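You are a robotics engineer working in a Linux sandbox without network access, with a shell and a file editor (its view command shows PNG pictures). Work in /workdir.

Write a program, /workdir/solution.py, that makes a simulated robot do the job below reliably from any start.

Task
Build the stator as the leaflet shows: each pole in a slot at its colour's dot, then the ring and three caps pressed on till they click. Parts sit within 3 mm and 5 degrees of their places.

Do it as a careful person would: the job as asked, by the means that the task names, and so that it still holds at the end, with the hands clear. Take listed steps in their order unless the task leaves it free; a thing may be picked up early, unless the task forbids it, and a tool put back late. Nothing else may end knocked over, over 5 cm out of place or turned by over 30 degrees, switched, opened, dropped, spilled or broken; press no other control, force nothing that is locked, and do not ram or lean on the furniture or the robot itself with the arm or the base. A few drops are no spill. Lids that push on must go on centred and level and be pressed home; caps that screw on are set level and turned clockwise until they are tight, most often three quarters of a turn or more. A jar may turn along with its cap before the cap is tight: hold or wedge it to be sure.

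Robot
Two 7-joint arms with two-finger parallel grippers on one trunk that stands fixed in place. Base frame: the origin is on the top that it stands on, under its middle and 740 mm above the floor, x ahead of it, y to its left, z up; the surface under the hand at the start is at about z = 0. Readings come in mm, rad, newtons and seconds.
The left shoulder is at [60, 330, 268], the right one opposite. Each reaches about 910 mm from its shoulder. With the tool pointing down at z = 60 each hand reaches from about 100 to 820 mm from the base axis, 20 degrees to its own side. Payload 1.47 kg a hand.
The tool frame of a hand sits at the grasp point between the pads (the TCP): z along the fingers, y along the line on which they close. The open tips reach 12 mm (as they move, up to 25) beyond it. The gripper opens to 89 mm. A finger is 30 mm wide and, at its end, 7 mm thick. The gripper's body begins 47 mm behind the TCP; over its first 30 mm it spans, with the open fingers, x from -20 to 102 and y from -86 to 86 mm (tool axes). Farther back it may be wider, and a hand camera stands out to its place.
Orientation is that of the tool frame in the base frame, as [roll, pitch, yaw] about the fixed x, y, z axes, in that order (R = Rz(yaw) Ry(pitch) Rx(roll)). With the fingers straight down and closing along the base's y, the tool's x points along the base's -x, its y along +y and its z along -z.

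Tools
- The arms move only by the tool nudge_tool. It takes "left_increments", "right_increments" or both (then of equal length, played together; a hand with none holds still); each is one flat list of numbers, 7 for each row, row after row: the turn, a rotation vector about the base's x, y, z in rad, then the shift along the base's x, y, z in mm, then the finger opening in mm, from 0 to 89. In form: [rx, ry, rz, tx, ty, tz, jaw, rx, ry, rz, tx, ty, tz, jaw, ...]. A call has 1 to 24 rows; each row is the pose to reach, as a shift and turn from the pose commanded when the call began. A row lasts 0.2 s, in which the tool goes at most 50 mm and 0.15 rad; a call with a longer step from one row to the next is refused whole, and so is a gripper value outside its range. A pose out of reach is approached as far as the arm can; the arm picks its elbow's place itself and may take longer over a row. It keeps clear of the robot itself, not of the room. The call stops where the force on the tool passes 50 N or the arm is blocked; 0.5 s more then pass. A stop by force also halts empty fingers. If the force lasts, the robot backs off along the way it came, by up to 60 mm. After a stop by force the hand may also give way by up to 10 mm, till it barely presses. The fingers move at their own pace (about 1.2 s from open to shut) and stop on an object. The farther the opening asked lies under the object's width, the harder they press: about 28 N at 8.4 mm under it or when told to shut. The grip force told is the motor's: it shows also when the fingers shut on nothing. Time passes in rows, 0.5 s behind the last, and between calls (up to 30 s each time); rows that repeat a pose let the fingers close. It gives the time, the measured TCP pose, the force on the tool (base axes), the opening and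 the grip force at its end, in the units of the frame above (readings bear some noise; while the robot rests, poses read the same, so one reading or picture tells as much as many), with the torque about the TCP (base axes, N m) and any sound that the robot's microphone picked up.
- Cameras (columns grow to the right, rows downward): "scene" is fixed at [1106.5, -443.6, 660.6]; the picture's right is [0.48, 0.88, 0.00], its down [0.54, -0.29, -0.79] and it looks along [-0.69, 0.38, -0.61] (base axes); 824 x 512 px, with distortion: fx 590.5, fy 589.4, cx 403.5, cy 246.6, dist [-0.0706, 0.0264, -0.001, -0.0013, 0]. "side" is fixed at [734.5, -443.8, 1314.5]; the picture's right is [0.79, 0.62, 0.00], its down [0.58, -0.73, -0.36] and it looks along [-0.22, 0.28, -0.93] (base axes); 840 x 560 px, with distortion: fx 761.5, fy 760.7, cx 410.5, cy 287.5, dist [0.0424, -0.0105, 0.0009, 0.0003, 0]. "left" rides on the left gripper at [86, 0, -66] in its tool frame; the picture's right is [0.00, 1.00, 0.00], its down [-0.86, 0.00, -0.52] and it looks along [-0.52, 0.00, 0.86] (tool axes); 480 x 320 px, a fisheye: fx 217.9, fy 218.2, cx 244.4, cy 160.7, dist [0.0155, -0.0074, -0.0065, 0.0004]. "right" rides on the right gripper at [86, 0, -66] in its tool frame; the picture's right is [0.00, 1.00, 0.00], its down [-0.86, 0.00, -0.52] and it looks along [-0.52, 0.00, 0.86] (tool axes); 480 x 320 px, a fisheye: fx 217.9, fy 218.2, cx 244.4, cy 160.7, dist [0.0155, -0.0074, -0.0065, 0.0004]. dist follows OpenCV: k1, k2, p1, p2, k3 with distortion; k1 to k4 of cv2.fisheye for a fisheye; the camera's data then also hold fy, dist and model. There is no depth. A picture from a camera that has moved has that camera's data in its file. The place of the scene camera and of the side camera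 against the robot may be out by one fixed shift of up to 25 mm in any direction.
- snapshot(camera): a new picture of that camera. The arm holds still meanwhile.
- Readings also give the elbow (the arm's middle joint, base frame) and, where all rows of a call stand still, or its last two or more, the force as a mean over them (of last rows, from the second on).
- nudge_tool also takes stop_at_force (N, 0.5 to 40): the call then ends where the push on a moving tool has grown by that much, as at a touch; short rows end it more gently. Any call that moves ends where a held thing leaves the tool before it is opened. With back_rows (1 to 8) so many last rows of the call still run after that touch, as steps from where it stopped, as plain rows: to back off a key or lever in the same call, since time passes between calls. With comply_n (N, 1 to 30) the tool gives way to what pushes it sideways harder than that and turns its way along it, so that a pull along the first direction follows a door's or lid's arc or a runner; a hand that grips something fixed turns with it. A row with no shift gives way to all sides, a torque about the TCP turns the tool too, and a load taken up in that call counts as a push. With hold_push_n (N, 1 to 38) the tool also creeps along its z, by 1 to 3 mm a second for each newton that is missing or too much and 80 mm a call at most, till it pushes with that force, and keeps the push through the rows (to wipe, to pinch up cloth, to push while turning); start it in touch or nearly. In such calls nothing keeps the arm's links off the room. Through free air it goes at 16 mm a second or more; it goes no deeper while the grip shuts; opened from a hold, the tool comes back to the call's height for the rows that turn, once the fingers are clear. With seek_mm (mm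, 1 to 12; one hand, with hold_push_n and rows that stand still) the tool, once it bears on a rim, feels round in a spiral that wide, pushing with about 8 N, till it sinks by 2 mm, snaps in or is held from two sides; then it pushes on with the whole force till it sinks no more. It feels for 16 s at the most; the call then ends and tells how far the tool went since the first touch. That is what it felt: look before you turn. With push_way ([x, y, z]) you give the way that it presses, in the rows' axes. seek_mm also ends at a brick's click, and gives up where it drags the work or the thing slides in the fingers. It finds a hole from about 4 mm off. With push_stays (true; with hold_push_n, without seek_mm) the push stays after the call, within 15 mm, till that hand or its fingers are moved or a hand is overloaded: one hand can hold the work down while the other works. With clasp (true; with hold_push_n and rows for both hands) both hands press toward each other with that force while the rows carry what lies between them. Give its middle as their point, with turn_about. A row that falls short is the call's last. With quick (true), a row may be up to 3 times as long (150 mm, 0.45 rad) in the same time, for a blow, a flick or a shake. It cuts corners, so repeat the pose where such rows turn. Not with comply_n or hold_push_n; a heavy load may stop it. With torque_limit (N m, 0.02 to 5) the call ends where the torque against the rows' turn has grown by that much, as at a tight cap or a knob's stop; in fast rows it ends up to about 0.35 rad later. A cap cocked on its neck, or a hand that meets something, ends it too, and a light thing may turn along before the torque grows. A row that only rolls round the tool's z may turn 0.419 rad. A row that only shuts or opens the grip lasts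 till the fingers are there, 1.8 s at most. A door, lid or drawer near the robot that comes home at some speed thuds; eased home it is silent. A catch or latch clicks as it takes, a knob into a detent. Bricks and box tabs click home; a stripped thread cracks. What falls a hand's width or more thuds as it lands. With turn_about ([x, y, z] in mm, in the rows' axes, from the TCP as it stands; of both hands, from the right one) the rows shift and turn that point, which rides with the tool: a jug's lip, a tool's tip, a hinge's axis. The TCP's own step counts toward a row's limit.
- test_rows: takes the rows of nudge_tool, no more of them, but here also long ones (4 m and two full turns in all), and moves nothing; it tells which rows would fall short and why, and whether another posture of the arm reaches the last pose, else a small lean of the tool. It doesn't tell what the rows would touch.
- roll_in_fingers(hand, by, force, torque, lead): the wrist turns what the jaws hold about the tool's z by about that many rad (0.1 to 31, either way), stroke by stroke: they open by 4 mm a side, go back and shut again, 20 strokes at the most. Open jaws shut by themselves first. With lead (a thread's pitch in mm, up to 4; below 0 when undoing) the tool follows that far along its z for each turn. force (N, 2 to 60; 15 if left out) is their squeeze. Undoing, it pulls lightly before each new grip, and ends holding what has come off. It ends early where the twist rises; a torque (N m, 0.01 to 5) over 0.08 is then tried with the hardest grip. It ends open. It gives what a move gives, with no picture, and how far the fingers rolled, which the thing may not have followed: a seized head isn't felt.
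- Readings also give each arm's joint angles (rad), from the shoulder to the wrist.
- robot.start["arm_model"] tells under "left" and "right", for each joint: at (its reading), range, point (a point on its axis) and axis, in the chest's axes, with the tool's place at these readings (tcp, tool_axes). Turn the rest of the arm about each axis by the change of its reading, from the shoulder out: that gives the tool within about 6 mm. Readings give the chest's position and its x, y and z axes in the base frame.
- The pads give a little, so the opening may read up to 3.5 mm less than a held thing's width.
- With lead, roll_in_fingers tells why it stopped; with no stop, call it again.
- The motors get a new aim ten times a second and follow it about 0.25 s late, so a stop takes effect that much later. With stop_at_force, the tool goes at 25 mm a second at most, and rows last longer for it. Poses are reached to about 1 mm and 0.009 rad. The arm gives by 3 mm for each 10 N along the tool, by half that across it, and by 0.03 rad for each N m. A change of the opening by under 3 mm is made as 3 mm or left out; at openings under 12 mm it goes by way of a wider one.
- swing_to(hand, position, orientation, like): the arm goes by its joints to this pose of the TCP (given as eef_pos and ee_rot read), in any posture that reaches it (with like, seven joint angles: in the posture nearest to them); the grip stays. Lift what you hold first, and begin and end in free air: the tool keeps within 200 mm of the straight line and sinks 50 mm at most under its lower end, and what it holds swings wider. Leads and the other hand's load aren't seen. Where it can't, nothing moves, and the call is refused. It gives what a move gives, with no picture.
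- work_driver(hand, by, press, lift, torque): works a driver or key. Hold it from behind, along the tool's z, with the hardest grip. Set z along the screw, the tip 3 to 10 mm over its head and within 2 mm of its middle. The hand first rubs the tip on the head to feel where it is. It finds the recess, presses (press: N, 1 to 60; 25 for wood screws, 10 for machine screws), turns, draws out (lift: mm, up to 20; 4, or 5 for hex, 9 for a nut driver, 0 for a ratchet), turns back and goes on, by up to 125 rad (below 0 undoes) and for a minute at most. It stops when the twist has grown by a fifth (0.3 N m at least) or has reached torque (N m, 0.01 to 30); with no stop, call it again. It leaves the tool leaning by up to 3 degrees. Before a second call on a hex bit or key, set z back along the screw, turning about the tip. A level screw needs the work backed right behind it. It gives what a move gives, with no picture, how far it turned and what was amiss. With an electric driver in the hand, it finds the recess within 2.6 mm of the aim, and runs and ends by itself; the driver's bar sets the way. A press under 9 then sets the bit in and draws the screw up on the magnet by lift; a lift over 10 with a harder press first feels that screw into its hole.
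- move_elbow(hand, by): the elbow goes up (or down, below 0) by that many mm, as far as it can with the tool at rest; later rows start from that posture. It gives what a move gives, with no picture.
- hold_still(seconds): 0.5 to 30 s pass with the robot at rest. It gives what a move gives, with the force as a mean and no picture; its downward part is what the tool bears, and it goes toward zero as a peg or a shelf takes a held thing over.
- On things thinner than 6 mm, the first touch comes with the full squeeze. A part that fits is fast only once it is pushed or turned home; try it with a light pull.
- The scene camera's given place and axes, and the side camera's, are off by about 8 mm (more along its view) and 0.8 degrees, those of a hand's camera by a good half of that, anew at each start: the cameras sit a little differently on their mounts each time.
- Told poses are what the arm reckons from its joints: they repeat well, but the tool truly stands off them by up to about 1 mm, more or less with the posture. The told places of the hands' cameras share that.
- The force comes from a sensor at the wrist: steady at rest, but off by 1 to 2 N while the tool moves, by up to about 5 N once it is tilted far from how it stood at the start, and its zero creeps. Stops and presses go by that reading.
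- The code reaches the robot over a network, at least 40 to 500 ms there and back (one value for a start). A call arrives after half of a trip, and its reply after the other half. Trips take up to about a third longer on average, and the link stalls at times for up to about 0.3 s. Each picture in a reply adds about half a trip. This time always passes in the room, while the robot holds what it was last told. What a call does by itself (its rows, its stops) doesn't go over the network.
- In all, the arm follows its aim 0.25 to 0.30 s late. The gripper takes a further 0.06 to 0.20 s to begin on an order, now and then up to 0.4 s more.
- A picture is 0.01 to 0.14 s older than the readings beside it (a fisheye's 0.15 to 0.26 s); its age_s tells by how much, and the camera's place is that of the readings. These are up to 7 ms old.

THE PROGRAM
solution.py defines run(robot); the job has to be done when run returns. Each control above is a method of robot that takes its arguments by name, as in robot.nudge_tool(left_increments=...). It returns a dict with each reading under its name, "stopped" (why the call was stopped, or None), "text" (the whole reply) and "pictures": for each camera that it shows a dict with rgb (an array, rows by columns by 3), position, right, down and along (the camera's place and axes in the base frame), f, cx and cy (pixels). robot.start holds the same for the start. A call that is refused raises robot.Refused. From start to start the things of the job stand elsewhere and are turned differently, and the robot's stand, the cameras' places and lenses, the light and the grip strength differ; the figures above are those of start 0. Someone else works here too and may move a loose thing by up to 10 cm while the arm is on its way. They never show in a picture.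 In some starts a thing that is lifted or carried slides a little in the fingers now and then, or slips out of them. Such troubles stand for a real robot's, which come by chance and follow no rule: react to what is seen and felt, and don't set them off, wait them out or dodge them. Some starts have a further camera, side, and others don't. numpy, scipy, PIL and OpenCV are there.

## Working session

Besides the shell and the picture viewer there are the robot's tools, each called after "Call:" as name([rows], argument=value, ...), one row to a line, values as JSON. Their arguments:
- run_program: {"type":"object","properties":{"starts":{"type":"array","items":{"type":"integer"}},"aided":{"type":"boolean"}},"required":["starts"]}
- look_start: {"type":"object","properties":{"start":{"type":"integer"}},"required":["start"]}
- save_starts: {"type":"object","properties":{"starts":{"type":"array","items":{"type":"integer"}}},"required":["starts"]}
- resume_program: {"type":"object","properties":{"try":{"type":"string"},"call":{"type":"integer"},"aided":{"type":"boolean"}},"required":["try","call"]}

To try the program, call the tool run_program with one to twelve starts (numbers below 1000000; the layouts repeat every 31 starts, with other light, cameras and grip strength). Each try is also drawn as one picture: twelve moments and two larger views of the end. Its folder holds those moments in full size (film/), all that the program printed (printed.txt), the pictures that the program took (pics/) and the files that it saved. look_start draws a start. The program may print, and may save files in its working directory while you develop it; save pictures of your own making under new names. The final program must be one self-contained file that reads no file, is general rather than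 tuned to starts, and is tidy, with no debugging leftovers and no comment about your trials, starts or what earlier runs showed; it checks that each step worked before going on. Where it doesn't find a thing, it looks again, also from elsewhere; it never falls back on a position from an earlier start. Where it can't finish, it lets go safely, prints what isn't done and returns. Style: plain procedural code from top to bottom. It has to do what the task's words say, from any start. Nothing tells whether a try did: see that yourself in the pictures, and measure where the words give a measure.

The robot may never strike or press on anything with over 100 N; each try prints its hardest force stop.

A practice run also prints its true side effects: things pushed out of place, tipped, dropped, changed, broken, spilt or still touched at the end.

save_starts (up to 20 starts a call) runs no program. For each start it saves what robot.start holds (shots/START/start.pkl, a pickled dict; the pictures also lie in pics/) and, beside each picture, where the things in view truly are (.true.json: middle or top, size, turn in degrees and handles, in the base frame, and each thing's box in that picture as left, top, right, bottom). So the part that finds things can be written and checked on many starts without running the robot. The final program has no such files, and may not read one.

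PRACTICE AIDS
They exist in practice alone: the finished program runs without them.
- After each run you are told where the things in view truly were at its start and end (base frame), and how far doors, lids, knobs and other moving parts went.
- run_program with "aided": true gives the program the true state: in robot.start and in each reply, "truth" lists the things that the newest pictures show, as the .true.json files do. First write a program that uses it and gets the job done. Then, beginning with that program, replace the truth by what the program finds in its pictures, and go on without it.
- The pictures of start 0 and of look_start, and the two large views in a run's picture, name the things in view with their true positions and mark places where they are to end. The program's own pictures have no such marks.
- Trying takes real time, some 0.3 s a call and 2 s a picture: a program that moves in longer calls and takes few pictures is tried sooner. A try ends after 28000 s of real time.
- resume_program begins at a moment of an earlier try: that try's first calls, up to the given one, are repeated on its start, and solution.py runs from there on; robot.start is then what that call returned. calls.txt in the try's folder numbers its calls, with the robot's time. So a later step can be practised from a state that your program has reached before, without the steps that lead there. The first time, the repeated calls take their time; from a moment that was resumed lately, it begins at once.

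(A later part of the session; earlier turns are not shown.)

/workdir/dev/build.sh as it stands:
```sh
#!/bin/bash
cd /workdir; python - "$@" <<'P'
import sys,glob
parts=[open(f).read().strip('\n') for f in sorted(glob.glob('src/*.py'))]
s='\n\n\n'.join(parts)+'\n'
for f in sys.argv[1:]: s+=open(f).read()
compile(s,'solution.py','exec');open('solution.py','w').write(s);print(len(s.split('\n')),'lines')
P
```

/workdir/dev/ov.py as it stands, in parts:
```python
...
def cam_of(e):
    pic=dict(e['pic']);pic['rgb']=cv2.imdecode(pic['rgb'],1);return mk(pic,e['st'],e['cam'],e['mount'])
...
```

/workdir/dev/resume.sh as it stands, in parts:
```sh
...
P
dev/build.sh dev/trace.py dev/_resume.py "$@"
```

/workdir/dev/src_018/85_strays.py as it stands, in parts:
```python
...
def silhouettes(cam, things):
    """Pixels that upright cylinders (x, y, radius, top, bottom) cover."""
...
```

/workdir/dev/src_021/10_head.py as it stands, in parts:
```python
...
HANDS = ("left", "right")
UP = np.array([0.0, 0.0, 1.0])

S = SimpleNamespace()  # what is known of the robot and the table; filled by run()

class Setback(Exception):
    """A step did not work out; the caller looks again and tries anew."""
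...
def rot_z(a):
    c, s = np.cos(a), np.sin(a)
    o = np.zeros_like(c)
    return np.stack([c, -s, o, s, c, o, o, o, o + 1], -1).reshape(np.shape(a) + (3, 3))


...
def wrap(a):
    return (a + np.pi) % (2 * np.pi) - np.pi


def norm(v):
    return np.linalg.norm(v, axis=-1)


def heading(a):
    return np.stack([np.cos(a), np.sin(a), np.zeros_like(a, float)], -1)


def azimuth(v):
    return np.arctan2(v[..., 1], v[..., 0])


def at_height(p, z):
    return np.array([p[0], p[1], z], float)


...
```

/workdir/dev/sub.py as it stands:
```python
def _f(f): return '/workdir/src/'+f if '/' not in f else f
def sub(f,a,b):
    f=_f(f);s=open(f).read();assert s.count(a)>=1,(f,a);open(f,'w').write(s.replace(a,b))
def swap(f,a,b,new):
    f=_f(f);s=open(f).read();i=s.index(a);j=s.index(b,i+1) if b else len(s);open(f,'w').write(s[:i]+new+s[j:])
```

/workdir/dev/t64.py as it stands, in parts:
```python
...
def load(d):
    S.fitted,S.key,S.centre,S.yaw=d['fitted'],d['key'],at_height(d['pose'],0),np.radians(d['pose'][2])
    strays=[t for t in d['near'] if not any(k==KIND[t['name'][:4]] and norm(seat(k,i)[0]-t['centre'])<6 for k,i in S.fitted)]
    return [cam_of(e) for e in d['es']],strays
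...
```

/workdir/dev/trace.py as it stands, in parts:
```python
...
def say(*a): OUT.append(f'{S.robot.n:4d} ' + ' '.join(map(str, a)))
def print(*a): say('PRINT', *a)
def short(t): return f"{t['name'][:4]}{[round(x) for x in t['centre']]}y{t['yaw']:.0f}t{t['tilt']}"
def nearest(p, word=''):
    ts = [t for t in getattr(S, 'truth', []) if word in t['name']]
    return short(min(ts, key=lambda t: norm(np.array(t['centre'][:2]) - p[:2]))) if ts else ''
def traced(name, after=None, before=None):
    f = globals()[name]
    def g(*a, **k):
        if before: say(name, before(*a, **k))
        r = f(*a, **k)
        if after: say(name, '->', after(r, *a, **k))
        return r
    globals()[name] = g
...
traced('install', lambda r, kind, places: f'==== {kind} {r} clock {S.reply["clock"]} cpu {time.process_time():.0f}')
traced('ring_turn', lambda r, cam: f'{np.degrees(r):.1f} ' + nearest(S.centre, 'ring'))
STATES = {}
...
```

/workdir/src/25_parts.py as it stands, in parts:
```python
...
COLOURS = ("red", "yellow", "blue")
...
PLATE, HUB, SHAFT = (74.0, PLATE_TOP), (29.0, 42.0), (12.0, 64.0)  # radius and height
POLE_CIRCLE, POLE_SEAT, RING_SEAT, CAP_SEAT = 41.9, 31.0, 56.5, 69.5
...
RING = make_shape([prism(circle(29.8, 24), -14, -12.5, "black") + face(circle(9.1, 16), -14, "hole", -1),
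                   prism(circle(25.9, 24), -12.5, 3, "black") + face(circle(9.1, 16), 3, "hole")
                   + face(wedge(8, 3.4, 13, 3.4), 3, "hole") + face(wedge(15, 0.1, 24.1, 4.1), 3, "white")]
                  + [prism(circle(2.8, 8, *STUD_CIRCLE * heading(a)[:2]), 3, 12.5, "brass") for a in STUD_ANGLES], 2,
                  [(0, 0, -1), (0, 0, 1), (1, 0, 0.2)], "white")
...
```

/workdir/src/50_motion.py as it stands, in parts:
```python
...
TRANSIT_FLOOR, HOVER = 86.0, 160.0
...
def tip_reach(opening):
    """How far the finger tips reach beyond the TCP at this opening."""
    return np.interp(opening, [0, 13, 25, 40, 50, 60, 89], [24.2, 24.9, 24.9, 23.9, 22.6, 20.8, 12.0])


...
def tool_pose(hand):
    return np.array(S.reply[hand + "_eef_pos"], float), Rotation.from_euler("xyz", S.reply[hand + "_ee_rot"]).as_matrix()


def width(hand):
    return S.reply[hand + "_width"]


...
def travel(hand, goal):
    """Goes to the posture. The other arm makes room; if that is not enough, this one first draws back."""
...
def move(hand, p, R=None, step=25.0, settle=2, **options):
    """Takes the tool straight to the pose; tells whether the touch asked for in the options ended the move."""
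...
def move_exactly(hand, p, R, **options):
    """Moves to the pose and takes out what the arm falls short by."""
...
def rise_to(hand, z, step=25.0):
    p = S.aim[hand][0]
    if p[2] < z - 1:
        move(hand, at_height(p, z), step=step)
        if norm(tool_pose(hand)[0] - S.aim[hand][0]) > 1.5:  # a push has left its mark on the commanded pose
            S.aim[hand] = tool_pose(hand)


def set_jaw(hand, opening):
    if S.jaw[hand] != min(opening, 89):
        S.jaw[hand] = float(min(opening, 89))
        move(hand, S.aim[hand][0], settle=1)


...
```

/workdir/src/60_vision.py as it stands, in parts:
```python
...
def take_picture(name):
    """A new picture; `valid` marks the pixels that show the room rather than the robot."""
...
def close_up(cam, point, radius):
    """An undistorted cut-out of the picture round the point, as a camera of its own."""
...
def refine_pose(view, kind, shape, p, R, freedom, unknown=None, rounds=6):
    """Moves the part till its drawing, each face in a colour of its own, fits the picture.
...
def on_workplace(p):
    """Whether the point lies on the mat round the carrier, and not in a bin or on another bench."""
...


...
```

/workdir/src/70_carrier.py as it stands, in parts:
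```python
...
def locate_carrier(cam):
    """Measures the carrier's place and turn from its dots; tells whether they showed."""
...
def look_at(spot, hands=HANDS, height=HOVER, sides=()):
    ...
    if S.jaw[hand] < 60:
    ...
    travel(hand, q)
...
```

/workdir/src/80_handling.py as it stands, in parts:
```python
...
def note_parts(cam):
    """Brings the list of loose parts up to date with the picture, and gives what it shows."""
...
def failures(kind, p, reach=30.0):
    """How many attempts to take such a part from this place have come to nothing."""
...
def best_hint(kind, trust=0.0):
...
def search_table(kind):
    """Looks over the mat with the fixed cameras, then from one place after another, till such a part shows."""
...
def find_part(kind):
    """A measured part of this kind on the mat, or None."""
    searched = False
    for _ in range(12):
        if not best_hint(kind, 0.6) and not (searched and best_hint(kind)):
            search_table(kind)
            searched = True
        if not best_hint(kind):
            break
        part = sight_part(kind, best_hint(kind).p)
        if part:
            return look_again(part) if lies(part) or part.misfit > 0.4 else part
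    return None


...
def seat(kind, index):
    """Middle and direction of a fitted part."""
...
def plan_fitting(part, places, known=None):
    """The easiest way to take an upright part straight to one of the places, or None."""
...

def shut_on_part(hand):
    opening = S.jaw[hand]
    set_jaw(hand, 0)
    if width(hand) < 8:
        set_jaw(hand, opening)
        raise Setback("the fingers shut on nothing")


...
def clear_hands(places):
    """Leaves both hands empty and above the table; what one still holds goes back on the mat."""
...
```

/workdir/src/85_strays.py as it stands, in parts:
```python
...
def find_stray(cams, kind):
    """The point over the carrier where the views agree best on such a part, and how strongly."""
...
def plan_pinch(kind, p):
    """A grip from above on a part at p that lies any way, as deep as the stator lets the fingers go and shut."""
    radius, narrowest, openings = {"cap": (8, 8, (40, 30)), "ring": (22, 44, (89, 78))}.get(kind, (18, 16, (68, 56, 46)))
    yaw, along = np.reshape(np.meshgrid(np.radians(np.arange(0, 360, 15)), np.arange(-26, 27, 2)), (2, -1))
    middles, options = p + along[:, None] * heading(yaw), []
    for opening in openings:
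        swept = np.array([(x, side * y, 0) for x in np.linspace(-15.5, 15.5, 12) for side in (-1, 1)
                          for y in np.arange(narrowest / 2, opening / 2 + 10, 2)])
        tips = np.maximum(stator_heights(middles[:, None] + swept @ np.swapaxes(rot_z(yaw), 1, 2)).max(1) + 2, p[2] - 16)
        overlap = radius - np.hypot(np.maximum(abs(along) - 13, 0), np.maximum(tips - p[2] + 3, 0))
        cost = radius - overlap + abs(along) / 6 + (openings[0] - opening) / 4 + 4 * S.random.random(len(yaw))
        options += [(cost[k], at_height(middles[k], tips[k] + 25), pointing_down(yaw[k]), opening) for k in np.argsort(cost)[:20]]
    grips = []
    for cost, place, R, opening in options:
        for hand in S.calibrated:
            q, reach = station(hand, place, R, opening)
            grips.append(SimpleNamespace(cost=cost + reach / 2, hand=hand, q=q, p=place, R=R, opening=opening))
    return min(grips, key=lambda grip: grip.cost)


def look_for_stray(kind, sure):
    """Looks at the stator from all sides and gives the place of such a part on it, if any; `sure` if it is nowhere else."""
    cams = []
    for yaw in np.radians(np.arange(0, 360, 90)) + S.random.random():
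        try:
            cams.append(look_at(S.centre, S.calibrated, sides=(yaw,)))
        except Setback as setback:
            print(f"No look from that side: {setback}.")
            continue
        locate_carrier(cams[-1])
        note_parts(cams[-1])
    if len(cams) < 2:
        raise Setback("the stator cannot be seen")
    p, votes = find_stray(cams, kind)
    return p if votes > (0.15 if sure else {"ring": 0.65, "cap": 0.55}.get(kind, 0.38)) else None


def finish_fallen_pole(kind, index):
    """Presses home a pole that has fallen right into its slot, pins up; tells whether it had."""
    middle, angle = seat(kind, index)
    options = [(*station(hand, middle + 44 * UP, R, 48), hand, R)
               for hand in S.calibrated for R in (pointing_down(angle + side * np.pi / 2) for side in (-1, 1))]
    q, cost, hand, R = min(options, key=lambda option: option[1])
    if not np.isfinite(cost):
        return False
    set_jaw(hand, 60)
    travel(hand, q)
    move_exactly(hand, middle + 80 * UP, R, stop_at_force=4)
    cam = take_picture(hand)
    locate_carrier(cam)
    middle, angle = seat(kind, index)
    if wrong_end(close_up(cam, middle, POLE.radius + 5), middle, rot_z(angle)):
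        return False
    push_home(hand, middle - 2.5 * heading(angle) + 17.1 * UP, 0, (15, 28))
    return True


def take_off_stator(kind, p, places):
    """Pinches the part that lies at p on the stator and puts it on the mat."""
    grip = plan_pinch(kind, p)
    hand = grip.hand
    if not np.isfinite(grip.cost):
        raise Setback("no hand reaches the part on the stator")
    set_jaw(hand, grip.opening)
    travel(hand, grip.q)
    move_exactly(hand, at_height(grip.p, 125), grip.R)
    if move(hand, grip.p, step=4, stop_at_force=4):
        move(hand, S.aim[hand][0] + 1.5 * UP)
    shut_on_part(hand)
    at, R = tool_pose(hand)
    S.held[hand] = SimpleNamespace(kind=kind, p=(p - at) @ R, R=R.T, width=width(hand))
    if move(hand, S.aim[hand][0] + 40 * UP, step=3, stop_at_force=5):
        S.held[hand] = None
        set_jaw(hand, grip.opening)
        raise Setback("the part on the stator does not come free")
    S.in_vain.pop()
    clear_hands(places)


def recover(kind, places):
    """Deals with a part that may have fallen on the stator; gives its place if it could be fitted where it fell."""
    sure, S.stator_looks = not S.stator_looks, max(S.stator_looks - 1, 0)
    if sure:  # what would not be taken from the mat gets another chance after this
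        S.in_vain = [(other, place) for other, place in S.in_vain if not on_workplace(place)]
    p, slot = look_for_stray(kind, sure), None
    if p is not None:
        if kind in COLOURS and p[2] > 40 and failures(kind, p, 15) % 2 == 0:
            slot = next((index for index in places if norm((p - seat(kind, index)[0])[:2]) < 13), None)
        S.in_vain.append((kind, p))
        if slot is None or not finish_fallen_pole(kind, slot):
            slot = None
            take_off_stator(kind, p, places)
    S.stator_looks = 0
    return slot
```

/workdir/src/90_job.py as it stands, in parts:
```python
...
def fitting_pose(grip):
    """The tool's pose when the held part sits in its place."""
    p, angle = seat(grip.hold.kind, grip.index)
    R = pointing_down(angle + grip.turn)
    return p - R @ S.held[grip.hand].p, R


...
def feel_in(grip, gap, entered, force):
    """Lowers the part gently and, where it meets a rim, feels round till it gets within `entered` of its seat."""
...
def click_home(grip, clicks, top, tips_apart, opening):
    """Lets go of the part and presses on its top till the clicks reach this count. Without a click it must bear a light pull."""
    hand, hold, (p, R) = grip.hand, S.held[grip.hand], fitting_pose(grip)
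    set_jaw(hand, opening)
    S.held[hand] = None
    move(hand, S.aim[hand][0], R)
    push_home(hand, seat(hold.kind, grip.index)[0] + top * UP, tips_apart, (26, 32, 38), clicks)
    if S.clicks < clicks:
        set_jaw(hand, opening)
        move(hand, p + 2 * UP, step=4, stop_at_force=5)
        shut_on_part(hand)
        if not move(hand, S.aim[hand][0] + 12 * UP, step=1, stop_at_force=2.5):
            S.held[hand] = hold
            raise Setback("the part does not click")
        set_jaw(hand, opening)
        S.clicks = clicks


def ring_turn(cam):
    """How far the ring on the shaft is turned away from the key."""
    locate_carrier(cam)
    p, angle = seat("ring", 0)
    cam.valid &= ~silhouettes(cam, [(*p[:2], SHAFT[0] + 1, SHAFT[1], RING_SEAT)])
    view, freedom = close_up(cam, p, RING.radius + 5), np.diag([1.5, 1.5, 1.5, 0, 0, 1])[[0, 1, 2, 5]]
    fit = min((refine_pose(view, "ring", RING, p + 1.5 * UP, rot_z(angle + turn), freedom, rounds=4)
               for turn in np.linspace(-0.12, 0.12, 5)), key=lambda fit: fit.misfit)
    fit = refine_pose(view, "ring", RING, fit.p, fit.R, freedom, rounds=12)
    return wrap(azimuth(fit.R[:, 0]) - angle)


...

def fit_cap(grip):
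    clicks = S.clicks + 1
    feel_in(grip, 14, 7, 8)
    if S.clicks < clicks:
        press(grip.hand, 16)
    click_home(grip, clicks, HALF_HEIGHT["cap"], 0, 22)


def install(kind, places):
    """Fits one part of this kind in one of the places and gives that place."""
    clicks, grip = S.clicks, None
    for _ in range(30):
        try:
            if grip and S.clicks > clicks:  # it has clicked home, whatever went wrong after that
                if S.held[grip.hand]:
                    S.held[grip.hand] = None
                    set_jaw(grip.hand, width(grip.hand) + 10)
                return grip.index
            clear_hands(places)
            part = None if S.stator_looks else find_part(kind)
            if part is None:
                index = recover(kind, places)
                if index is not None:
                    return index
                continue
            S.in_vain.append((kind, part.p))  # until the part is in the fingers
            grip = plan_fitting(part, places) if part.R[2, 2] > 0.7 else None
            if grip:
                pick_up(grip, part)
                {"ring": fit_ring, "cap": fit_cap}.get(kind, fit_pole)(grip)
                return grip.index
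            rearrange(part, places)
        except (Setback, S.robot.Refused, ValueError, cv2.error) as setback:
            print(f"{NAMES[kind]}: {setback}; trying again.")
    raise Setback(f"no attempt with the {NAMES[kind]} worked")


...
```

View /workdir/view/a.png

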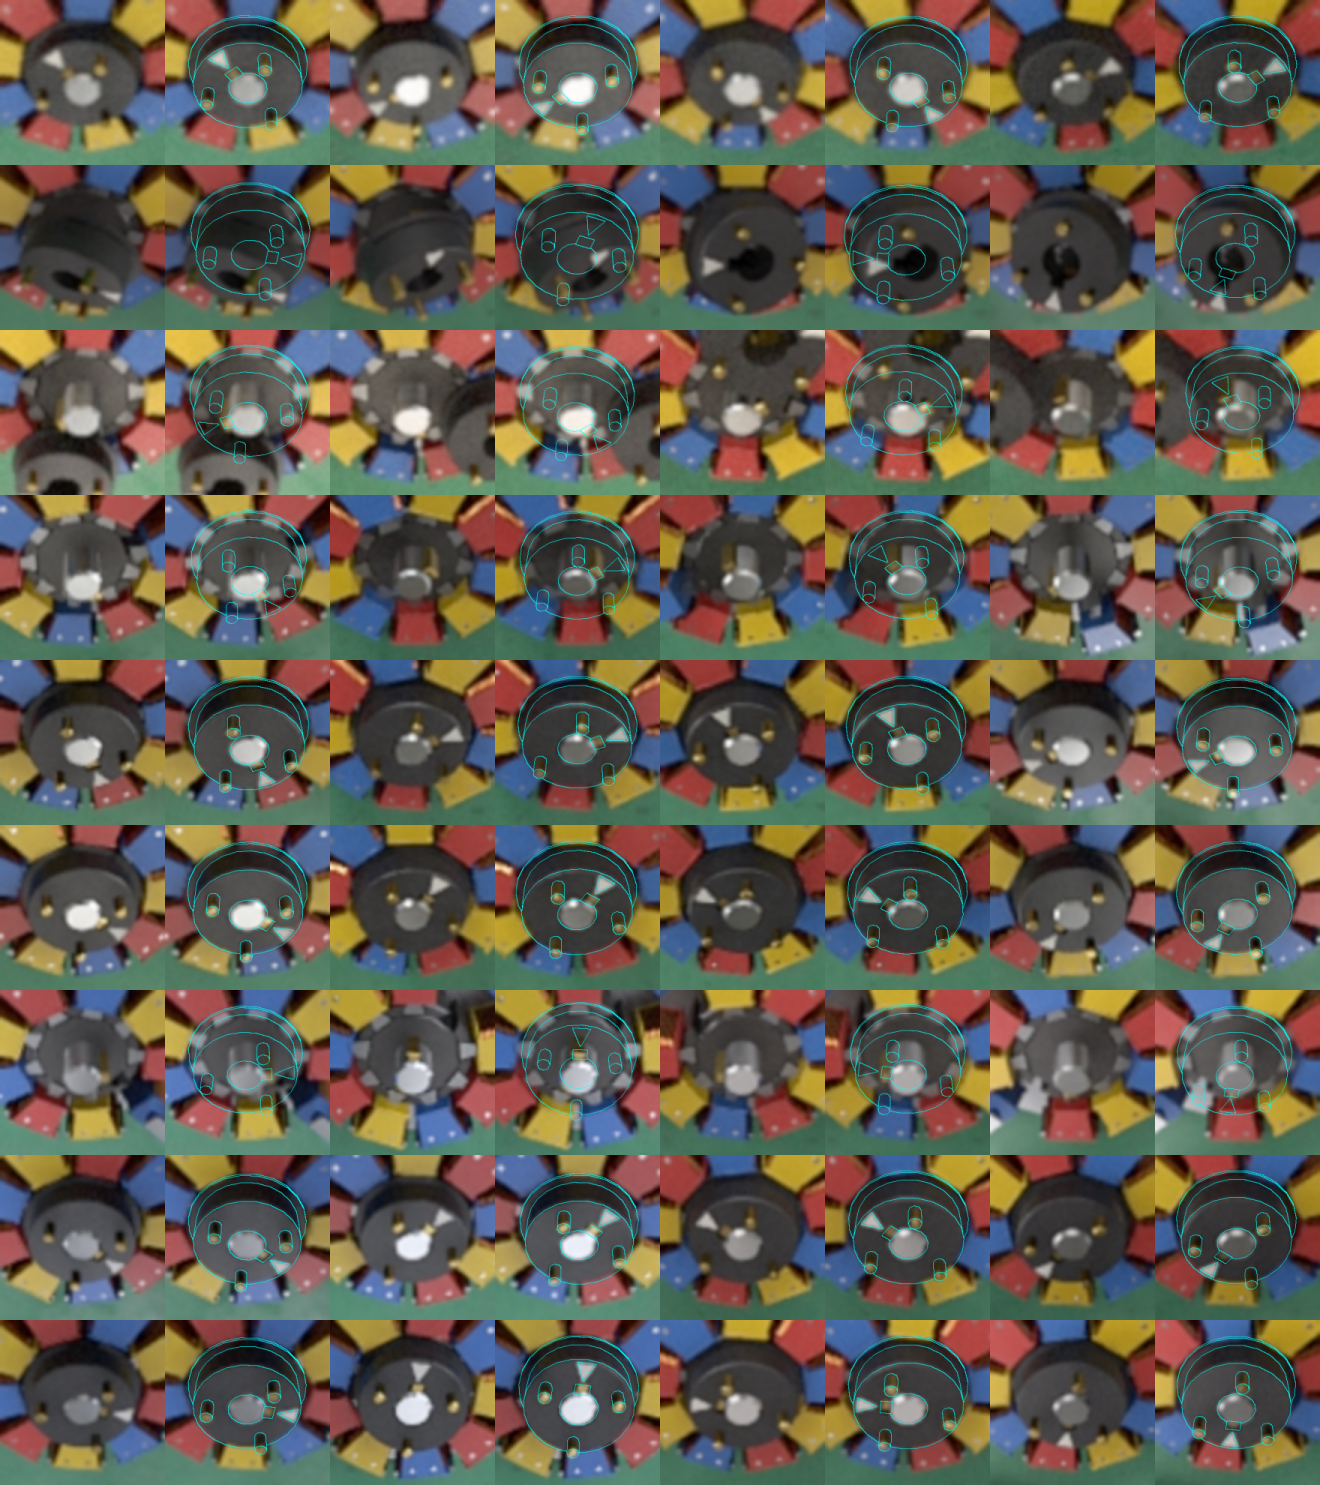

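```bash
cd /workdir; cp -r src dev/src_031; cat > /tmp/e.py <<'E'
exec(open('dev/sub.py').read())
swap('src/85_strays.py', 'def look_for_stray', 'def finish_fallen_pole', '''def look_for_stray(kind, sure):
    """Looks at the stator from all sides and gives the place of such a part on it, if any; `sure` if it is nowhere else."""
    cams = []
    for yaw in np.radians(np.arange(0, 360, 90)) + S.random.random():
        try:
            cams.append(look_at(S.centre, S.calibrated, sides=(yaw,)))
        except Setback as setback:
            print(f"No look from that side: {setback}.")
            continue
        locate_carrier(cams[-1])
        note_parts(cams[-1])
    if len(cams) < 2:
        raise Setback("the stator cannot be seen")
    p, votes = find_stray(cams, kind)
    if kind == "ring":  # it hardly stands out against the hub, which is black too
        fits = [ring_on_shaft(cam) for cam in cams]
        if np.median([fit.misfit for fit in fits]) < 0.25:
            return np.mean([fit.p for fit in fits], 0)
        return p if votes > (0.6 if sure else 0.65) else None
    return p if votes > (0.15 if sure else 0.55 if kind == "cap" else 0.38) else None


''')
swap('src/85_strays.py', 'def take_off_stator', None, '''def finish_fallen_ring():
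    """Sets straight and presses home a ring that has fallen right onto the shaft; tells whether a hand gets there."""
    p, angle = seat("ring", 0)
    grip = plan_fitting(SimpleNamespace(kind="ring", p=p, R=rot_z(angle), things=()), [0])
    if grip:
        set_jaw(grip.hand, 70)
        travel(grip.hand, grip.q)
        locate_carrier(take_picture(grip.hand))
        p, R = fitting_pose(grip)
        move_exactly(grip.hand, p + 25 * UP, R, stop_at_force=6)
        if move(grip.hand, S.aim[grip.hand][0] - 23.5 * UP, step=4, stop_at_force=4):
            raise Setback("the fingers met something on the way down")
        press_ring(grip, 1)
    return bool(grip)


def take_off_stator(kind, p, places):
    """Pinches the part that lies at p on the stator and puts it on the mat."""
    grip = plan_pinch(kind, p)
    hand = grip.hand
    if not np.isfinite(grip.cost):
        raise Setback("no hand reaches the part on the stator")
    set_jaw(hand, grip.opening)
    travel(hand, grip.q)
    move_exactly(hand, at_height(grip.p, 125), grip.R)
    if move(hand, grip.p, step=4, stop_at_force=4):  # the tips will reach farther as they shut
        move(hand, S.aim[hand][0] + (26 - tip_reach(grip.opening)) * UP)
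    shut_on_part(hand, giving_way=True)
    at, R = tool_pose(hand)
    S.held[hand] = SimpleNamespace(kind=kind, p=(p - at) @ R, R=R.T, width=width(hand))
    if move(hand, S.aim[hand][0] + 40 * UP, step=3, stop_at_force=5):
        S.held[hand] = None
        set_jaw(hand, grip.opening)
        raise Setback("the part on the stator does not come free")
    S.in_vain.pop()
    clear_hands(places)


def recover(kind, places):
    """Deals with a part that may have fallen on the stator; gives its place if it could be fitted where it fell."""
    sure, S.stator_looks = not S.stator_looks, (S.stator_looks - 1) % 4
    if sure:  # what would not be taken from the mat gets another chance after this
        S.in_vain = [(other, place) for other, place in S.in_vain if not on_workplace(place)]
    p, fitted = look_for_stray(kind, sure), None
    if p is not None:
        S.in_vain.append((kind, p))
        index = min(places, key=lambda index: norm(p - seat(kind, index)[0]))
        off, in_turn = p - seat(kind, index)[0], failures(kind, p, 15) % 2
        if kind in COLOURS and in_turn and norm(off[:2]) < 13 and off[2] > 9 and finish_fallen_pole(kind, index):
            fitted = index
        elif kind == "ring" and in_turn and norm(off) < 4 and finish_fallen_ring():
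            fitted = index
        else:
            take_off_stator(kind, p, places)
    S.stator_looks = 0
    return fitted
''')
swap('src/90_job.py', 'def ring_turn', 'def fit_cap', '''def ring_on_shaft(cam):
    """The best fit to the picture of a ring that sits on the shaft."""
    locate_carrier(cam)
    p, angle = seat("ring", 0)
    cam.valid &= ~silhouettes(cam, [(*p[:2], SHAFT[0] + 1, SHAFT[1], RING_SEAT)])
    view, freedom = close_up(cam, p, RING.radius + 5), np.diag([1.5, 1.5, 1.5, 0, 0, 1])[[0, 1, 2, 5]]
    fit = min((refine_pose(view, "ring", RING, p + 1.5 * UP, rot_z(angle + turn), freedom, rounds=4)
               for turn in np.linspace(-0.12, 0.12, 5)), key=lambda fit: fit.misfit)
    return refine_pose(view, "ring", RING, fit.p, fit.R, freedom, rounds=12)


def press_ring(grip, clicks):
    """The key leaves the ring some play, and the click fixes its turn; so it is set straight before it is pressed."""
    hand = grip.hand
    for _ in range(4):
        set_jaw(hand, 70)
        turn = wrap(azimuth(ring_on_shaft(take_picture(hand)).R[:, 0]) - seat("ring", 0)[1])
        if abs(turn) < np.radians(2) or S.clicks >= clicks:
            return click_home(grip, clicks, 3, 43, 70)
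        shut_on_part(hand)
        move(hand, S.aim[hand][0], rot_z(-turn) @ S.aim[hand][1])
    raise Setback("the ring cannot be set straight")


def fit_ring(grip):
    clicks = S.clicks + 1
    feel_in(grip, 26, 12, 10)
    press_ring(grip, clicks)


''')
sub('src/90_job.py', 'return p - R @ S.held[grip.hand].p, R', 'return p - R @ (S.held[grip.hand] or grip.hold).p, R')
sub('src/90_job.py', '''    hand, hold, (p, R) = grip.hand, S.held[grip.hand], fitting_pose(grip)
''', '''    hand, hold, (p, R) = grip.hand, S.held[grip.hand] or grip.hold, fitting_pose(grip)
''')
sub('src/90_job.py', '''            S.held[hand] = hold
''', '''            S.held[hand], hold.width = hold, width(hand)
''')
sub('src/90_job.py', '''    for _ in range(30):
        try:
            if grip and S.clicks > clicks:''', '''    for _ in range(30):
        if S.reply["clock"] > TIME_LIMIT:
            raise Setback("the time is up")
        try:
            if grip and S.clicks > clicks:''')
sub('src/10_head.py', '''UP = np.array([0.0, 0.0, 1.0])
''', '''UP = np.array([0.0, 0.0, 1.0])
TIME_LIMIT = 4500.0  # seconds after which no new attempt is begun
''')
sub('src/80_handling.py', '''def shut_on_part(hand):
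    opening = S.jaw[hand]
    set_jaw(hand, 0)
''', '''def shut_on_part(hand, giving_way=False):
    """Shuts the fingers; if asked, the hand gives way meanwhile, so as to centre itself on a part that is stuck."""
    opening = S.jaw[hand]
    if giving_way:
        S.jaw[hand] = 0.0
        move(hand, S.aim[hand][0], settle=14, comply_n=2)
        S.aim[hand] = tool_pose(hand)
    set_jaw(hand, 0)
''')
sub('src/80_handling.py', '''    searched = False
    for _ in range(12):
        if not best_hint(kind, 0.6) and not (searched and best_hint(kind)):
            search_table(kind)
            searched = True
''', '''    searches = 0
    for _ in range(12):
        if not best_hint(kind, 0.0 if searches else 0.6) and searches < 2:
            search_table(kind)
            searches += 1
''')
sub('dev/trace.py', "traced('ring_turn', lambda r, cam: f'{np.degrees(r):.1f} ' + nearest(S.centre, 'ring'))", "traced('ring_on_shaft', lambda r, cam: f'{np.degrees(wrap(azimuth(r.R[:, 0]) - seat(\"ring\", 0)[1])):.1f} mis{r.misfit:.2f} {r.p} ' + nearest(S.centre, 'ring'))\ntraced('finish_fallen_ring', lambda r: str(r))")
E
python /tmp/e.py
cat > dev/t72.py <<'E'
exec(open('dev/env.py').read())
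D=pickle.load(open('dev/rings.pkl','rb'));S.held=dict.fromkeys(HANDS);S.jaw=dict.fromkeys(HANDS,89.);S.in_vain=[];S.calibrated=list(HANDS)
for k in [8,9,11,15,16,23]:
    d=D[k];S.fitted,S.key,S.centre,S.yaw,S.dot_colours=d['fitted'],d['key'],at_height(d['pose'],0),np.radians(d['pose'][2]),d['dots']
    cams=[cam_of(e) for e in d['es']];p,v=find_stray(cams,'ring');fits=[ring_on_shaft(c) for c in cams]
    print(k,d['run'],d['n'],(np.array(d['ring'][0]['centre'])-S.centre).round(),d['ring'][0]['tilt'],(p-S.centre).round(),round(v,2),np.median([f.misfit for f in fits]),np.mean([f.p for f in fits],0)-S.centre,flush=True)
E
timeout 300 python dev/t72.py
```

```text
8 runs/027_start10 730 [ 1.  6. 71.] 27 [ 2. -0. 71.] 0.72 0.1992385869834602 [-1.9  -0.09 63.99]
9 runs/027_start10 1409 [ 1.  6. 71.] 27 [ 3. -0. 71.] 0.72 0.20380742940171415 [-1.1  -0.19 62.27]
11 runs/027_start11 1065 [-21.  39.  64.] 0 [-25.  38.  39.] 0.78 0.3313432879152953 [-0.01 -1.37 52.01]
15 runs/031_start12 811 [-64. 143.  14.] 0 [ 0. -0. 31.] 0.54 0.32345501768753615 [ 0.43 -0.63 51.46]
16 runs/031_start12 924 [-0. -0. 58.] 0 [ 7.  5. 39.] 0.56 0.1165173497617464 [-0.22 -0.35 58.78]
23 runs/031_start5 930 [183. 243.  14.] 0 [-6.  2. 23.] 0.54 0.3377231061128433 [-0.45  0.13 51.07]
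```

```bash
cd /workdir; cat > /tmp/e.py <<'E'
exec(open('dev/sub.py').read())
swap('src/85_strays.py', '    if kind == "ring":  # it hardly', '    return p if votes > (0.15', '''    if kind == "ring" and votes < 0.63:  # on the shaft it hardly stands out against the hub, which is black too
        fits = [ring_on_shaft(cam) for cam in cams]
        return np.mean([fit.p for fit in fits], 0) if np.median([fit.misfit for fit in fits]) < 0.25 else None
''')
E
python /tmp/e.py
cat > dev/exp16.py <<'E'

TIME_LIMIT = 1100
_line_up = line_up
DROPPED = []
def line_up(grip, gap):
    hand = grip.hand
    _line_up(grip, gap)
    if len(S.fitted) in DROPPED:
        return
    DROPPED.append(len(S.fitted))
    p, R = fitting_pose(grip)
    move_exactly(hand, p + gap * UP, R, stop_at_force=8)
    if grip.hold.kind in COLOURS: move(hand, S.aim[hand][0] - 10 * UP, step=2.5, stop_at_force=4)
    say('INJECT', grip.hold.kind, 'slot', grip.index)
    set_jaw(hand, S.held[hand].width + 8)
    rise_to(hand, HOVER)
    set_jaw(hand, 0)
    take_picture(hand)
    say('   lies', [short(t) for t in S.truth if grip.hold.kind in t['name'] and norm(np.array(t['centre'][:2]) - S.centre[:2]) < 150], S.centre)
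    raise Setback('injected')
_install2 = install
def install(kind, places):
    return _install2(kind, places) if kind in ('red', 'ring') else places[0]
traced('shut_on_part', lambda r, h, **k: f'{k} {width(h)} {tool_pose(h)[0]} {S.reply[h + "_ee_rot"]} {S.reply[h + "_contact_force"]}', lambda h, **k: f'{tool_pose(h)[0]} {S.reply[h + "_ee_rot"]} {S.reply[h + "_contact_force"]}')
E
dev/build.sh dev/trace.py dev/exp16.py
```

```text
1992 lines
```

Call:
run_program(starts=[5,9], aided=true)

```text
start 5: the program ran to its end; ended at 1152 s after 747 calls; force stops 0; side effects: none; picture: runs/032_start5/film.png
truly, at the start (base frame, mm): stator carrier middle [281.0, 307.0, 32.0], turned -88.0 degrees; red stator pole middle [146.0, 428.0, 19.0], turned -160.0 degrees; yellow stator pole middle [344.0, 91.0, 19.0], turned 132.0 degrees; blue stator pole middle [333.0, 510.0, 19.0], turned -28.0 degrees; red stator pole middle [455.0, 295.0, 19.0], turned -173.0 degrees; yellow stator pole middle [490.0, 382.0, 19.0], turned 61.0 degrees; blue stator pole middle [290.0, 160.0, 19.0], turned 67.0 degrees; red stator pole middle [196.0, 504.0, 19.0], turned 133.0 degrees; yellow stator pole middle [406.0, 423.0, 19.0], turned -177.0 degrees; blue stator pole middle [385.0, 178.0, 19.0], turned -28.0 degrees; connection ring middle [460.0, 549.0, 14.0], turned 132.0 degrees; masking cap middle [247.0, 72.0, 9.0], turned 17.0 degrees; masking cap middle [420.0, -79.0, 9.0], turned 81.0 degrees; masking cap middle [436.0, 116.0, 9.0], turned -63.0 degrees
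truly, at the end (base frame, mm): stator carrier middle [293.0, 309.0, 32.0], turned -92.0 degrees; red stator pole middle [251.0, 311.0, 31.0], turned 178.0 degrees; yellow stator pole middle [344.0, 91.0, 19.0], turned 132.0 degrees; blue stator pole middle [333.0, 510.0, 19.0], turned -28.0 degrees; red stator pole middle [312.0, 273.0, 31.0], turned -62.0 degrees; yellow stator pole middle [490.0, 382.0, 19.0], turned 61.0 degrees; blue stator pole middle [290.0, 160.0, 19.0], turned 67.0 degrees; red stator pole middle [315.0, 344.0, 31.0], turned 58.0 degrees; yellow stator pole middle [406.0, 423.0, 19.0], turned -177.0 degrees; blue stator pole middle [385.0, 178.0, 19.0], turned -28.0 degrees; connection ring middle [338.0, -79.0, 14.0], turned -122.0 degrees; masking cap middle [247.0, 72.0, 9.0], turned 17.0 degrees; masking cap middle [420.0, -79.0, 9.0], turned 81.0 degrees; masking cap middle [436.0, 116.0, 9.0], turned -63.0 degrees; stator leaflet middle [643.0, 398.0, 133.0], turned -90.0 degrees; blue stator bench bin middle [705.0, -120.0, 50.0], turned -88.0 degrees
calls 747 pics 120 cpu 140 8 prints;  747 PRINT Not done, as the time is up: ring, cap, cap, cap.

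start 9: the program ran to its end; ended at 946 s after 517 calls; force stops 0; side effects: none; picture: runs/032_start9/film.png
truly, at the start (base frame, mm): stator carrier middle [415.0, -120.0, 32.0], turned 92.0 degrees; red stator pole middle [284.0, -83.0, 19.0], turned -40.0 degrees; yellow stator pole middle [692.0, -58.0, 19.0], turned 177.0 degrees; blue stator pole middle [207.0, -99.0, 19.0], turned -62.0 degrees; red stator pole middle [585.0, 23.0, 19.0], turned -129.0 degrees; yellow stator pole middle [343.0, 138.0, 19.0], turned -142.0 degrees; blue stator pole middle [559.0, -59.0, 19.0], turned 153.0 degrees; red stator pole middle [303.0, 60.0, 19.0], turned -61.0 degrees; yellow stator pole middle [427.0, 71.0, 19.0], turned -95.0 degrees; blue stator pole middle [718.0, 71.0, 19.0], turned -140.0 degrees; connection ring middle [160.0, 29.0, 14.0], turned -107.0 degrees; masking cap middle [626.0, 143.0, 9.0], turned 31.0 degrees; masking cap middle [770.0, 74.0, 9.0], turned -86.0 degrees; masking cap middle [613.0, 105.0, 9.0], turned -54.0 degrees; stator leaflet middle [526.0, 323.0, 133.0], turned -10.0 degrees
truly, at the end (base frame, mm): stator carrier middle [416.0, -120.0, 32.0], turned 92.0 degrees; red stator pole middle [394.0, -85.0, 31.0], turned 122.0 degrees; yellow stator pole middle [692.0, -58.0, 19.0], turned 177.0 degrees; blue stator pole middle [207.0, -99.0, 19.0], turned -62.0 degrees; red stator pole middle [457.0, -118.0, 31.0], turned 2.0 degrees; yellow stator pole middle [343.0, 138.0, 19.0], turned -142.0 degrees; blue stator pole middle [559.0, -59.0, 19.0], turned 153.0 degrees; red stator pole middle [396.0, -157.0, 31.0], turned -118.0 degrees; yellow stator pole middle [427.0, 71.0, 19.0],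 turned -95.0 degrees; blue stator pole middle [718.0, 71.0, 19.0], turned -140.0 degrees; connection ring middle [416.0, -120.0, 57.0], turned 93.0 degrees; masking cap middle [626.0, 143.0, 9.0], turned 31.0 degrees; masking cap middle [770.0, 74.0, 9.0], turned -86.0 degrees; masking cap middle [613.0, 105.0, 9.0], turned -54.0 degrees; stator leaflet middle [526.0, 323.0, 133.0], turned -10.0 degrees
calls 517 pics 104 cpu 106 9 prints;  514 PRINT Not done: a part that had clicked has come loose again.
```

```bash
cd /workdir; for r in runs/032*; do echo $r; grep -v "locate_c\|match_part\|REFUSED\|pick_up\|calib\|survey" $r/trace.txt | cut -c1-170 | awk '/shut_on_part [^-]/{l=$0;next} /shut_on_part -> \{\}/{next} /shut_on_part ->/{print l} {print}' | head -70; done
```

```text
runs/032_start5
 116 INJECT red slot 8
 120    lies ['red [303, 272, 31]y-57t0'] [281.6 307.    0. ]
 120 PRINT red pole: injected; trying again.
 144 find_stray -> red [304.1 269.4  43. ] votes 0.69 views 4 red [303, 272, 31]y-57t0
 144 finish_fallen_pole 8
 154 finish_fallen_pole -> Truered [303, 272, 31]y-57t0
 154 install -> ==== red 8 clock 226.4 cpu 33
 183 set_down left [500. -20.   0.] cost 9.1
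 221 INJECT red slot 5
 225    lies ['red [238, 305, 38]y-177t7', 'red [303, 273, 31]y-57t0'] [280.8 307.1   0. ]
 225 PRINT red pole: injected; trying again.
 264 find_stray -> red [236.8 304.7  47. ] votes 0.70 views 4 red [238, 305, 38]y-177t7
 264 finish_fallen_pole 5
 269 finish_fallen_pole -> Falsered [238, 305, 38]y-177t7
 269 plan_pinch -> right cost 3.0 [238.2 306.1  69. ] open 68
 275 shut_on_part [238.  306.3  69. ] [-3.141, -0.002, 0.785] [0.3, -0.5, 0.2]
 276 shut_on_part -> {'giving_way': True} 36.8 [236.5 307.1  71.5] [-3.122, 0.002, 0.787] [0.6, -1.0, 0.6]
 278 PRINT red pole: the part on the stator does not come free; trying again.
 313 find_stray -> red [236.6 304.5  47. ] votes 0.62 views 4 red [239, 305, 37]y-178t6
 313 plan_pinch -> right cost 2.6 [236.6 304.5  56. ] open 68
 318 shut_on_part [236.8 304.3  56.4] [-3.14, -0.002, -0.002] [-0.1, -0.5, -0.1]
 319 shut_on_part -> {'giving_way': True} 35.3 [237.1 304.4  56.6] [-3.14, 0.0, -0.002] [0.4, 0.0, 0.1]
 321 PRINT red pole: the part on the stator does not come free; trying again.
 354 find_stray -> red [229.1 291.4  43. ] votes 0.57 views 4 red [239, 305, 37]y-177t6
 354 plan_pinch -> right cost 3.2 [227.7 290.   52. ] open 68
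 360 shut_on_part [228.  289.6  51.8] [3.137, -0.004, -2.356] [-0.1, -0.7, 0.0]
 361 shut_on_part -> {'giving_way': True} 28.7 [224.1 290.8  52. ] [3.137, -0.003, -2.351] [-2.0, -0.5, -0.1]
 363 PRINT red pole: the part on the stator does not come free; trying again.
 402 install -> ==== red 2 clock 642.0 cpu 76
 403 search_table red
 515 search_table red
 647 find_stray -> red [250.6 310.9  43. ] votes 0.69 views 4 red [250, 310, 33]y178t5
 647 finish_fallen_pole 5
 658 finish_fallen_pole -> Truered [250, 310, 33]y178t5
 658 install -> ==== red 5 clock 1002.2 cpu 121
 671 PRINT ring: the part is not as it was seen; trying again.
 698 INJECT ring slot 0
 702    lies ['conn[295, 308, 71]y-91t15'] [292.8 309.    0. ]
 702 PRINT ring: injected; trying again.
 732 find_stray -> ring [295.4 308.7  75. ] votes 0.74 views 4 conn[295, 308, 71]y-91t15
 732 plan_pinch -> right cost 2.4 [296.8 307.3  84. ] open 89
 737 shut_on_part [297.  307.1  84.1] [-3.14, -0.002, -0.784] [0.0, 0.1, 0.1]
 738 shut_on_part -> {'giving_way': True} 52.1 [295.3 306.6  85.1] [-3.14, 0.004, -0.782] [0.0, 0.1, 0.0]
 740 set_down right [340. -80.   0.] cost 7.2
 747 PRINT Not done, as the time is up: ring, cap, cap, cap.
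runs/032_start9
  99 INJECT red slot 0
 103    lies ['red [458, -118, 39]y2t8'] [ 415.8 -119.9    0. ]
 103 PRINT red pole: injected; trying again.
 122 find_stray -> red [ 461.3 -120.5   51. ] votes 0.71 views 4 red [458, -118, 39]y2t8
 122 finish_fallen_pole 0
 126 finish_fallen_pole -> Falsered [458, -118, 39]y2t8
 126 plan_pinch -> right cost 1.1 [ 461.3 -120.5   69. ] open 68
 130 shut_on_part [ 461.6 -120.5   69.2] [-3.138, -0.002, 0.782] [-0.1, 0.0, -0.1]
 131 shut_on_part -> {'giving_way': True} 39.8 [ 462.8 -121.    69.8] [3.14, 0.002, 0.784] [0.2, -0.1, -0.1]
 133 PRINT red pole: the part on the stator does not come free; trying again.
 150 find_stray -> red [ 461.2 -120.9   51. ] votes 0.60 views 4 red [457, -119, 40]y2t7
 150 plan_pinch -> right cost 1.2 [ 463.2 -120.9   60. ] open 68
 154 shut_on_part [ 463.5 -121.1   59.8] [3.14, 0.0, -0.002] [-0.6, -0.1, 0.1]
 155 shut_on_part -> {'giving_way': True} 34.7 [ 464.4 -119.8   60.5] [3.14, -0.002, 0.0] [0.3, 0.1, -0.1]
 157 set_down right [ 500. -320.    0.] cost 3.4
 189    . nudge {'hold_push_n': 8, 'seek_mm': 2} [392.8 -85.3  68.9] [-0.5, 0.4, 0.6] 23.8 332.6  it sank and bears again, ['the right : [-0.4, -0.3, -22.1]']
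 196 install -> ==== red 3 clock 343.3 cpu 44
 219 INJECT red slot 6
 223    lies ['red [393, -85, 31]y122t0', 'red [396, -157, 31]y-118t0'] [ 416.  -121.1    0. ]
 223 PRINT red pole: injected; trying again.
 240 find_stray -> red [ 396.1 -158.4   43. ] votes 0.69 views 4 red [396, -157, 31]y-118t0
 240 finish_fallen_pole 6
 248 finish_fallen_pole -> Truered [396, -157, 31]y-118t0
 248 install -> ==== red 6 clock 432.4 cpu 54
 278 INJECT red slot 0
 282    lies ['red [393, -85, 31]y122t0', 'red [457, -119, 36]y2t6', 'red [396, -157, 31]y-118t0'] [ 416.5 -121.     0. ]
 282 PRINT red pole: injected; trying again.
 300 find_stray -> red [ 461.2 -118.3   47. ] votes 0.60 views 4 red [457, -119, 36]y2t6
 300 plan_pinch -> right cost 0.5 [ 461.2 -118.3   69. ] open 68
 304 shut_on_part [ 461.3 -117.7   68.9] [3.142, -0.002, -0.525] [-0.2, -0.2, -0.1]
 305 shut_on_part -> {'giving_way': True} 37.1 [ 462.3 -116.7   69.8] [-3.138, -0.006, -0.522] [0.0, -0.1, -0.1]
 307 PRINT red pole: the part on the stator does not come free; trying again.
 321 find_stray -> red [ 446.3 -116.1   47. ] votes 0.59 views 4 red [457, -119, 36]y2t6
 321 finish_fallen_pole 0
 329    . nudge {'hold_push_n': 15} [ 456.  -118.8   78.8] [-5.2, -2.3, 14.3] 0.0 578.8  []
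 331    . nudge {'hold_push_n': 28} [ 456.1 -119.1   76.9] [-9.8, -6.0, 26.4] 0.0 585.0  []
 333 PRINT red pole: the part's top is 3 mm off its height; trying again.
 356 find_stray -> red [ 453.6 -133.4   39. ] votes 0.54 views 4 red [457, -119, 33]y2t5
 356 plan_pinch -> right cost 2.3 [ 463.2 -136.    48. ] open 68
 363 PRINT red pole: the fingers shut on nothing; trying again.
 380 find_stray -> red [ 476.3 -120.9   39. ] votes 0.53 views 4 red [457, -120, 31]y-1t0
 380 plan_pinch -> right cost 1.2 [ 476.3 -120.9   48. ] open 68
 383 shut_on_part [ 476.1 -120.9   47.7] [-3.141, -0.002, 2.88] [-0.4, -0.4, -1.1]
 384 shut_on_part -> {'giving_way': True} 34.3 [ 476.1 -120.9   47.8] [-3.141, -0.002, 2.88] [-0.3, -0.4, -0.8]
 386 set_down right [ 480. -360.    0.] cost 4.1
 421 install -> ==== red 0 clock 765.2 cpu 84
 445 INJECT ring slot 0
 449    lies ['conn[415, -120, 58]y93t0'] [ 415.8 -121.     0. ]
 449 PRINT ring: injected; trying again.
 466 find_stray -> ring [ 418.9 -118.6   15. ] votes 0.65 views 4 conn[415, -120, 58]y93t0
 466 plan_pinch -> right cost 39.7 [ 418.9 -118.6   76. ] open 89
 470 shut_on_part [ 419.5 -118.5   75.9] [-3.14, 0.0, -1.309] [-0.2, -0.1, -0.9]
 471 shut_on_part -> {'giving_way': True} 50.7 [ 416.6 -119.7   76.6] [3.136, 0.0, -1.307] [-0.6, -0.3, -1.4]
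 473 set_down right [ 500. -360.    0.] cost 4.2
 506 ring_on_shaft -> 1.3 mis0.14 [ 416.2 -120.4   58.6] conn[416, -120, 58]y92t0
 512    . nudge {'hold_push_n': 26} [ 418.1 -120.7   84.4] [-7.6, -5.9, 25.8] 45.2 937.4  ['heard: snap']
 513    . nudge {'hold_push_n': 2} [ 416.3 -121.3   85.2] [-0.2, 0.0, -0.8] 42.9 938.6  the held thing left the  []
 514 install -> ==== ring 0 clock 939.9 cpu 107
 514 PRINT Not done: a part that had clicked has come loose again.
```

```bash
cd /workdir; cat > /tmp/e.py <<'E'
exec(open('dev/sub.py').read())
swap('src/85_strays.py', 'def finish_fallen_ring', 'def take_off_stator', '')
swap('src/85_strays.py', '    p, fitted = look_for_stray', None, '''    p, slot = look_for_stray(kind, sure), None
    if p is not None:
        if kind in COLOURS and p[2] > 40 and failures(kind, p, 15) % 2 == 0:
            slot = next((index for index in places if norm((p - seat(kind, index)[0])[:2]) < 13), None)
        S.in_vain.append((kind, p))
        if slot is None or not finish_fallen_pole(kind, slot):
            slot = None
            take_off_stator(kind, p, places)
    S.stator_looks = 0
    S.in_vain = [(other, place) for other, place in S.in_vain if p is None or on_workplace(place)]
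    return slot
''')
sub('src/90_job.py', 'return p - R @ (S.held[grip.hand] or grip.hold).p, R', 'return p - R @ S.held[grip.hand].p, R')
sub('src/90_job.py', 'S.held[grip.hand] or grip.hold, fitting_pose', 'S.held[grip.hand], fitting_pose')
sub('src/90_job.py', 'S.held[hand], hold.width = hold, width(hand)', 'S.held[hand] = hold')
swap('src/90_job.py', 'def press_ring', 'def fit_cap', '''def fit_ring(grip):
    """The key leaves the ring some play, and the click fixes its turn; so it is set straight before it is pressed."""
    hand, clicks = grip.hand, S.clicks + 1
    feel_in(grip, 26, 12, 10)
    for _ in range(4):
        set_jaw(hand, 70)
        turn = wrap(azimuth(ring_on_shaft(take_picture(hand)).R[:, 0]) - seat("ring", 0)[1])
        if abs(turn) < np.radians(2) or S.clicks >= clicks:
            return click_home(grip, clicks, 3, 43, 70)
        shut_on_part(hand)
        move(hand, S.aim[hand][0], rot_z(-turn) @ S.aim[hand][1])
    raise Setback("the ring cannot be set straight")


''')
sub('dev/trace.py', "\ntraced('finish_fallen_ring', lambda r: str(r))", '')
sub('src/85_strays.py', '''    yaw, along = np.reshape(np.meshgrid(np.radians(np.arange(0, 360, 15)), np.arange(-26, 27, 2)), (2, -1))
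    middles, options = p + along[:, None] * heading(yaw), []
''', '''    turn, along = np.reshape(np.meshgrid(np.radians(np.arange(0, 360, 15)), np.arange(-26, 27, 2)), (2, -1))
    # A pole that may stick in a slot is best taken by its inner and outer side.
    askew = abs(np.cos(turn)) * (kind in COLOURS and abs(norm((p - S.centre)[:2]) - POLE_CIRCLE) < 8)
    yaw = azimuth(p - S.centre) + turn
    middles, options = p + along[:, None] * heading(yaw), []
''')
sub('src/85_strays.py', "(openings[0] - opening) / 4 + 4 * S.random", "(openings[0] - opening) / 4 + 12 * askew + 4 * S.random")
sub('src/85_strays.py', "step=3, stop_at_force=5):", "step=3, stop_at_force=6, comply_n=1.5):")
sub('src/85_strays.py', '''    S.in_vain.pop()
    clear_hands(places)
''', '''    S.aim[hand] = tool_pose(hand)
    clear_hands(places)
''')
E
python /tmp/e.py; sed -i "s/if kind in ('red', 'ring')/if kind in COLOURS/; s/TIME_LIMIT = 1100/TIME_LIMIT = 900/; s/- 10 \* UP/- 8 * UP/" dev/exp16.py
cat >> dev/exp16.py <<'E'
_move = move
def move(hand, p, R=None, *a, **k):
    r = _move(hand, p, R, *a, **k)
    if 'comply_n' in k and 'stop_at_force' in k: say('LIFT', r, tool_pose(hand)[0], S.reply[hand + '_ee_rot'], S.reply[hand + '_contact_force'], width(hand))
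    return r
E
dev/build.sh dev/trace.py dev/exp16.py
```

```text
1976 lines
```

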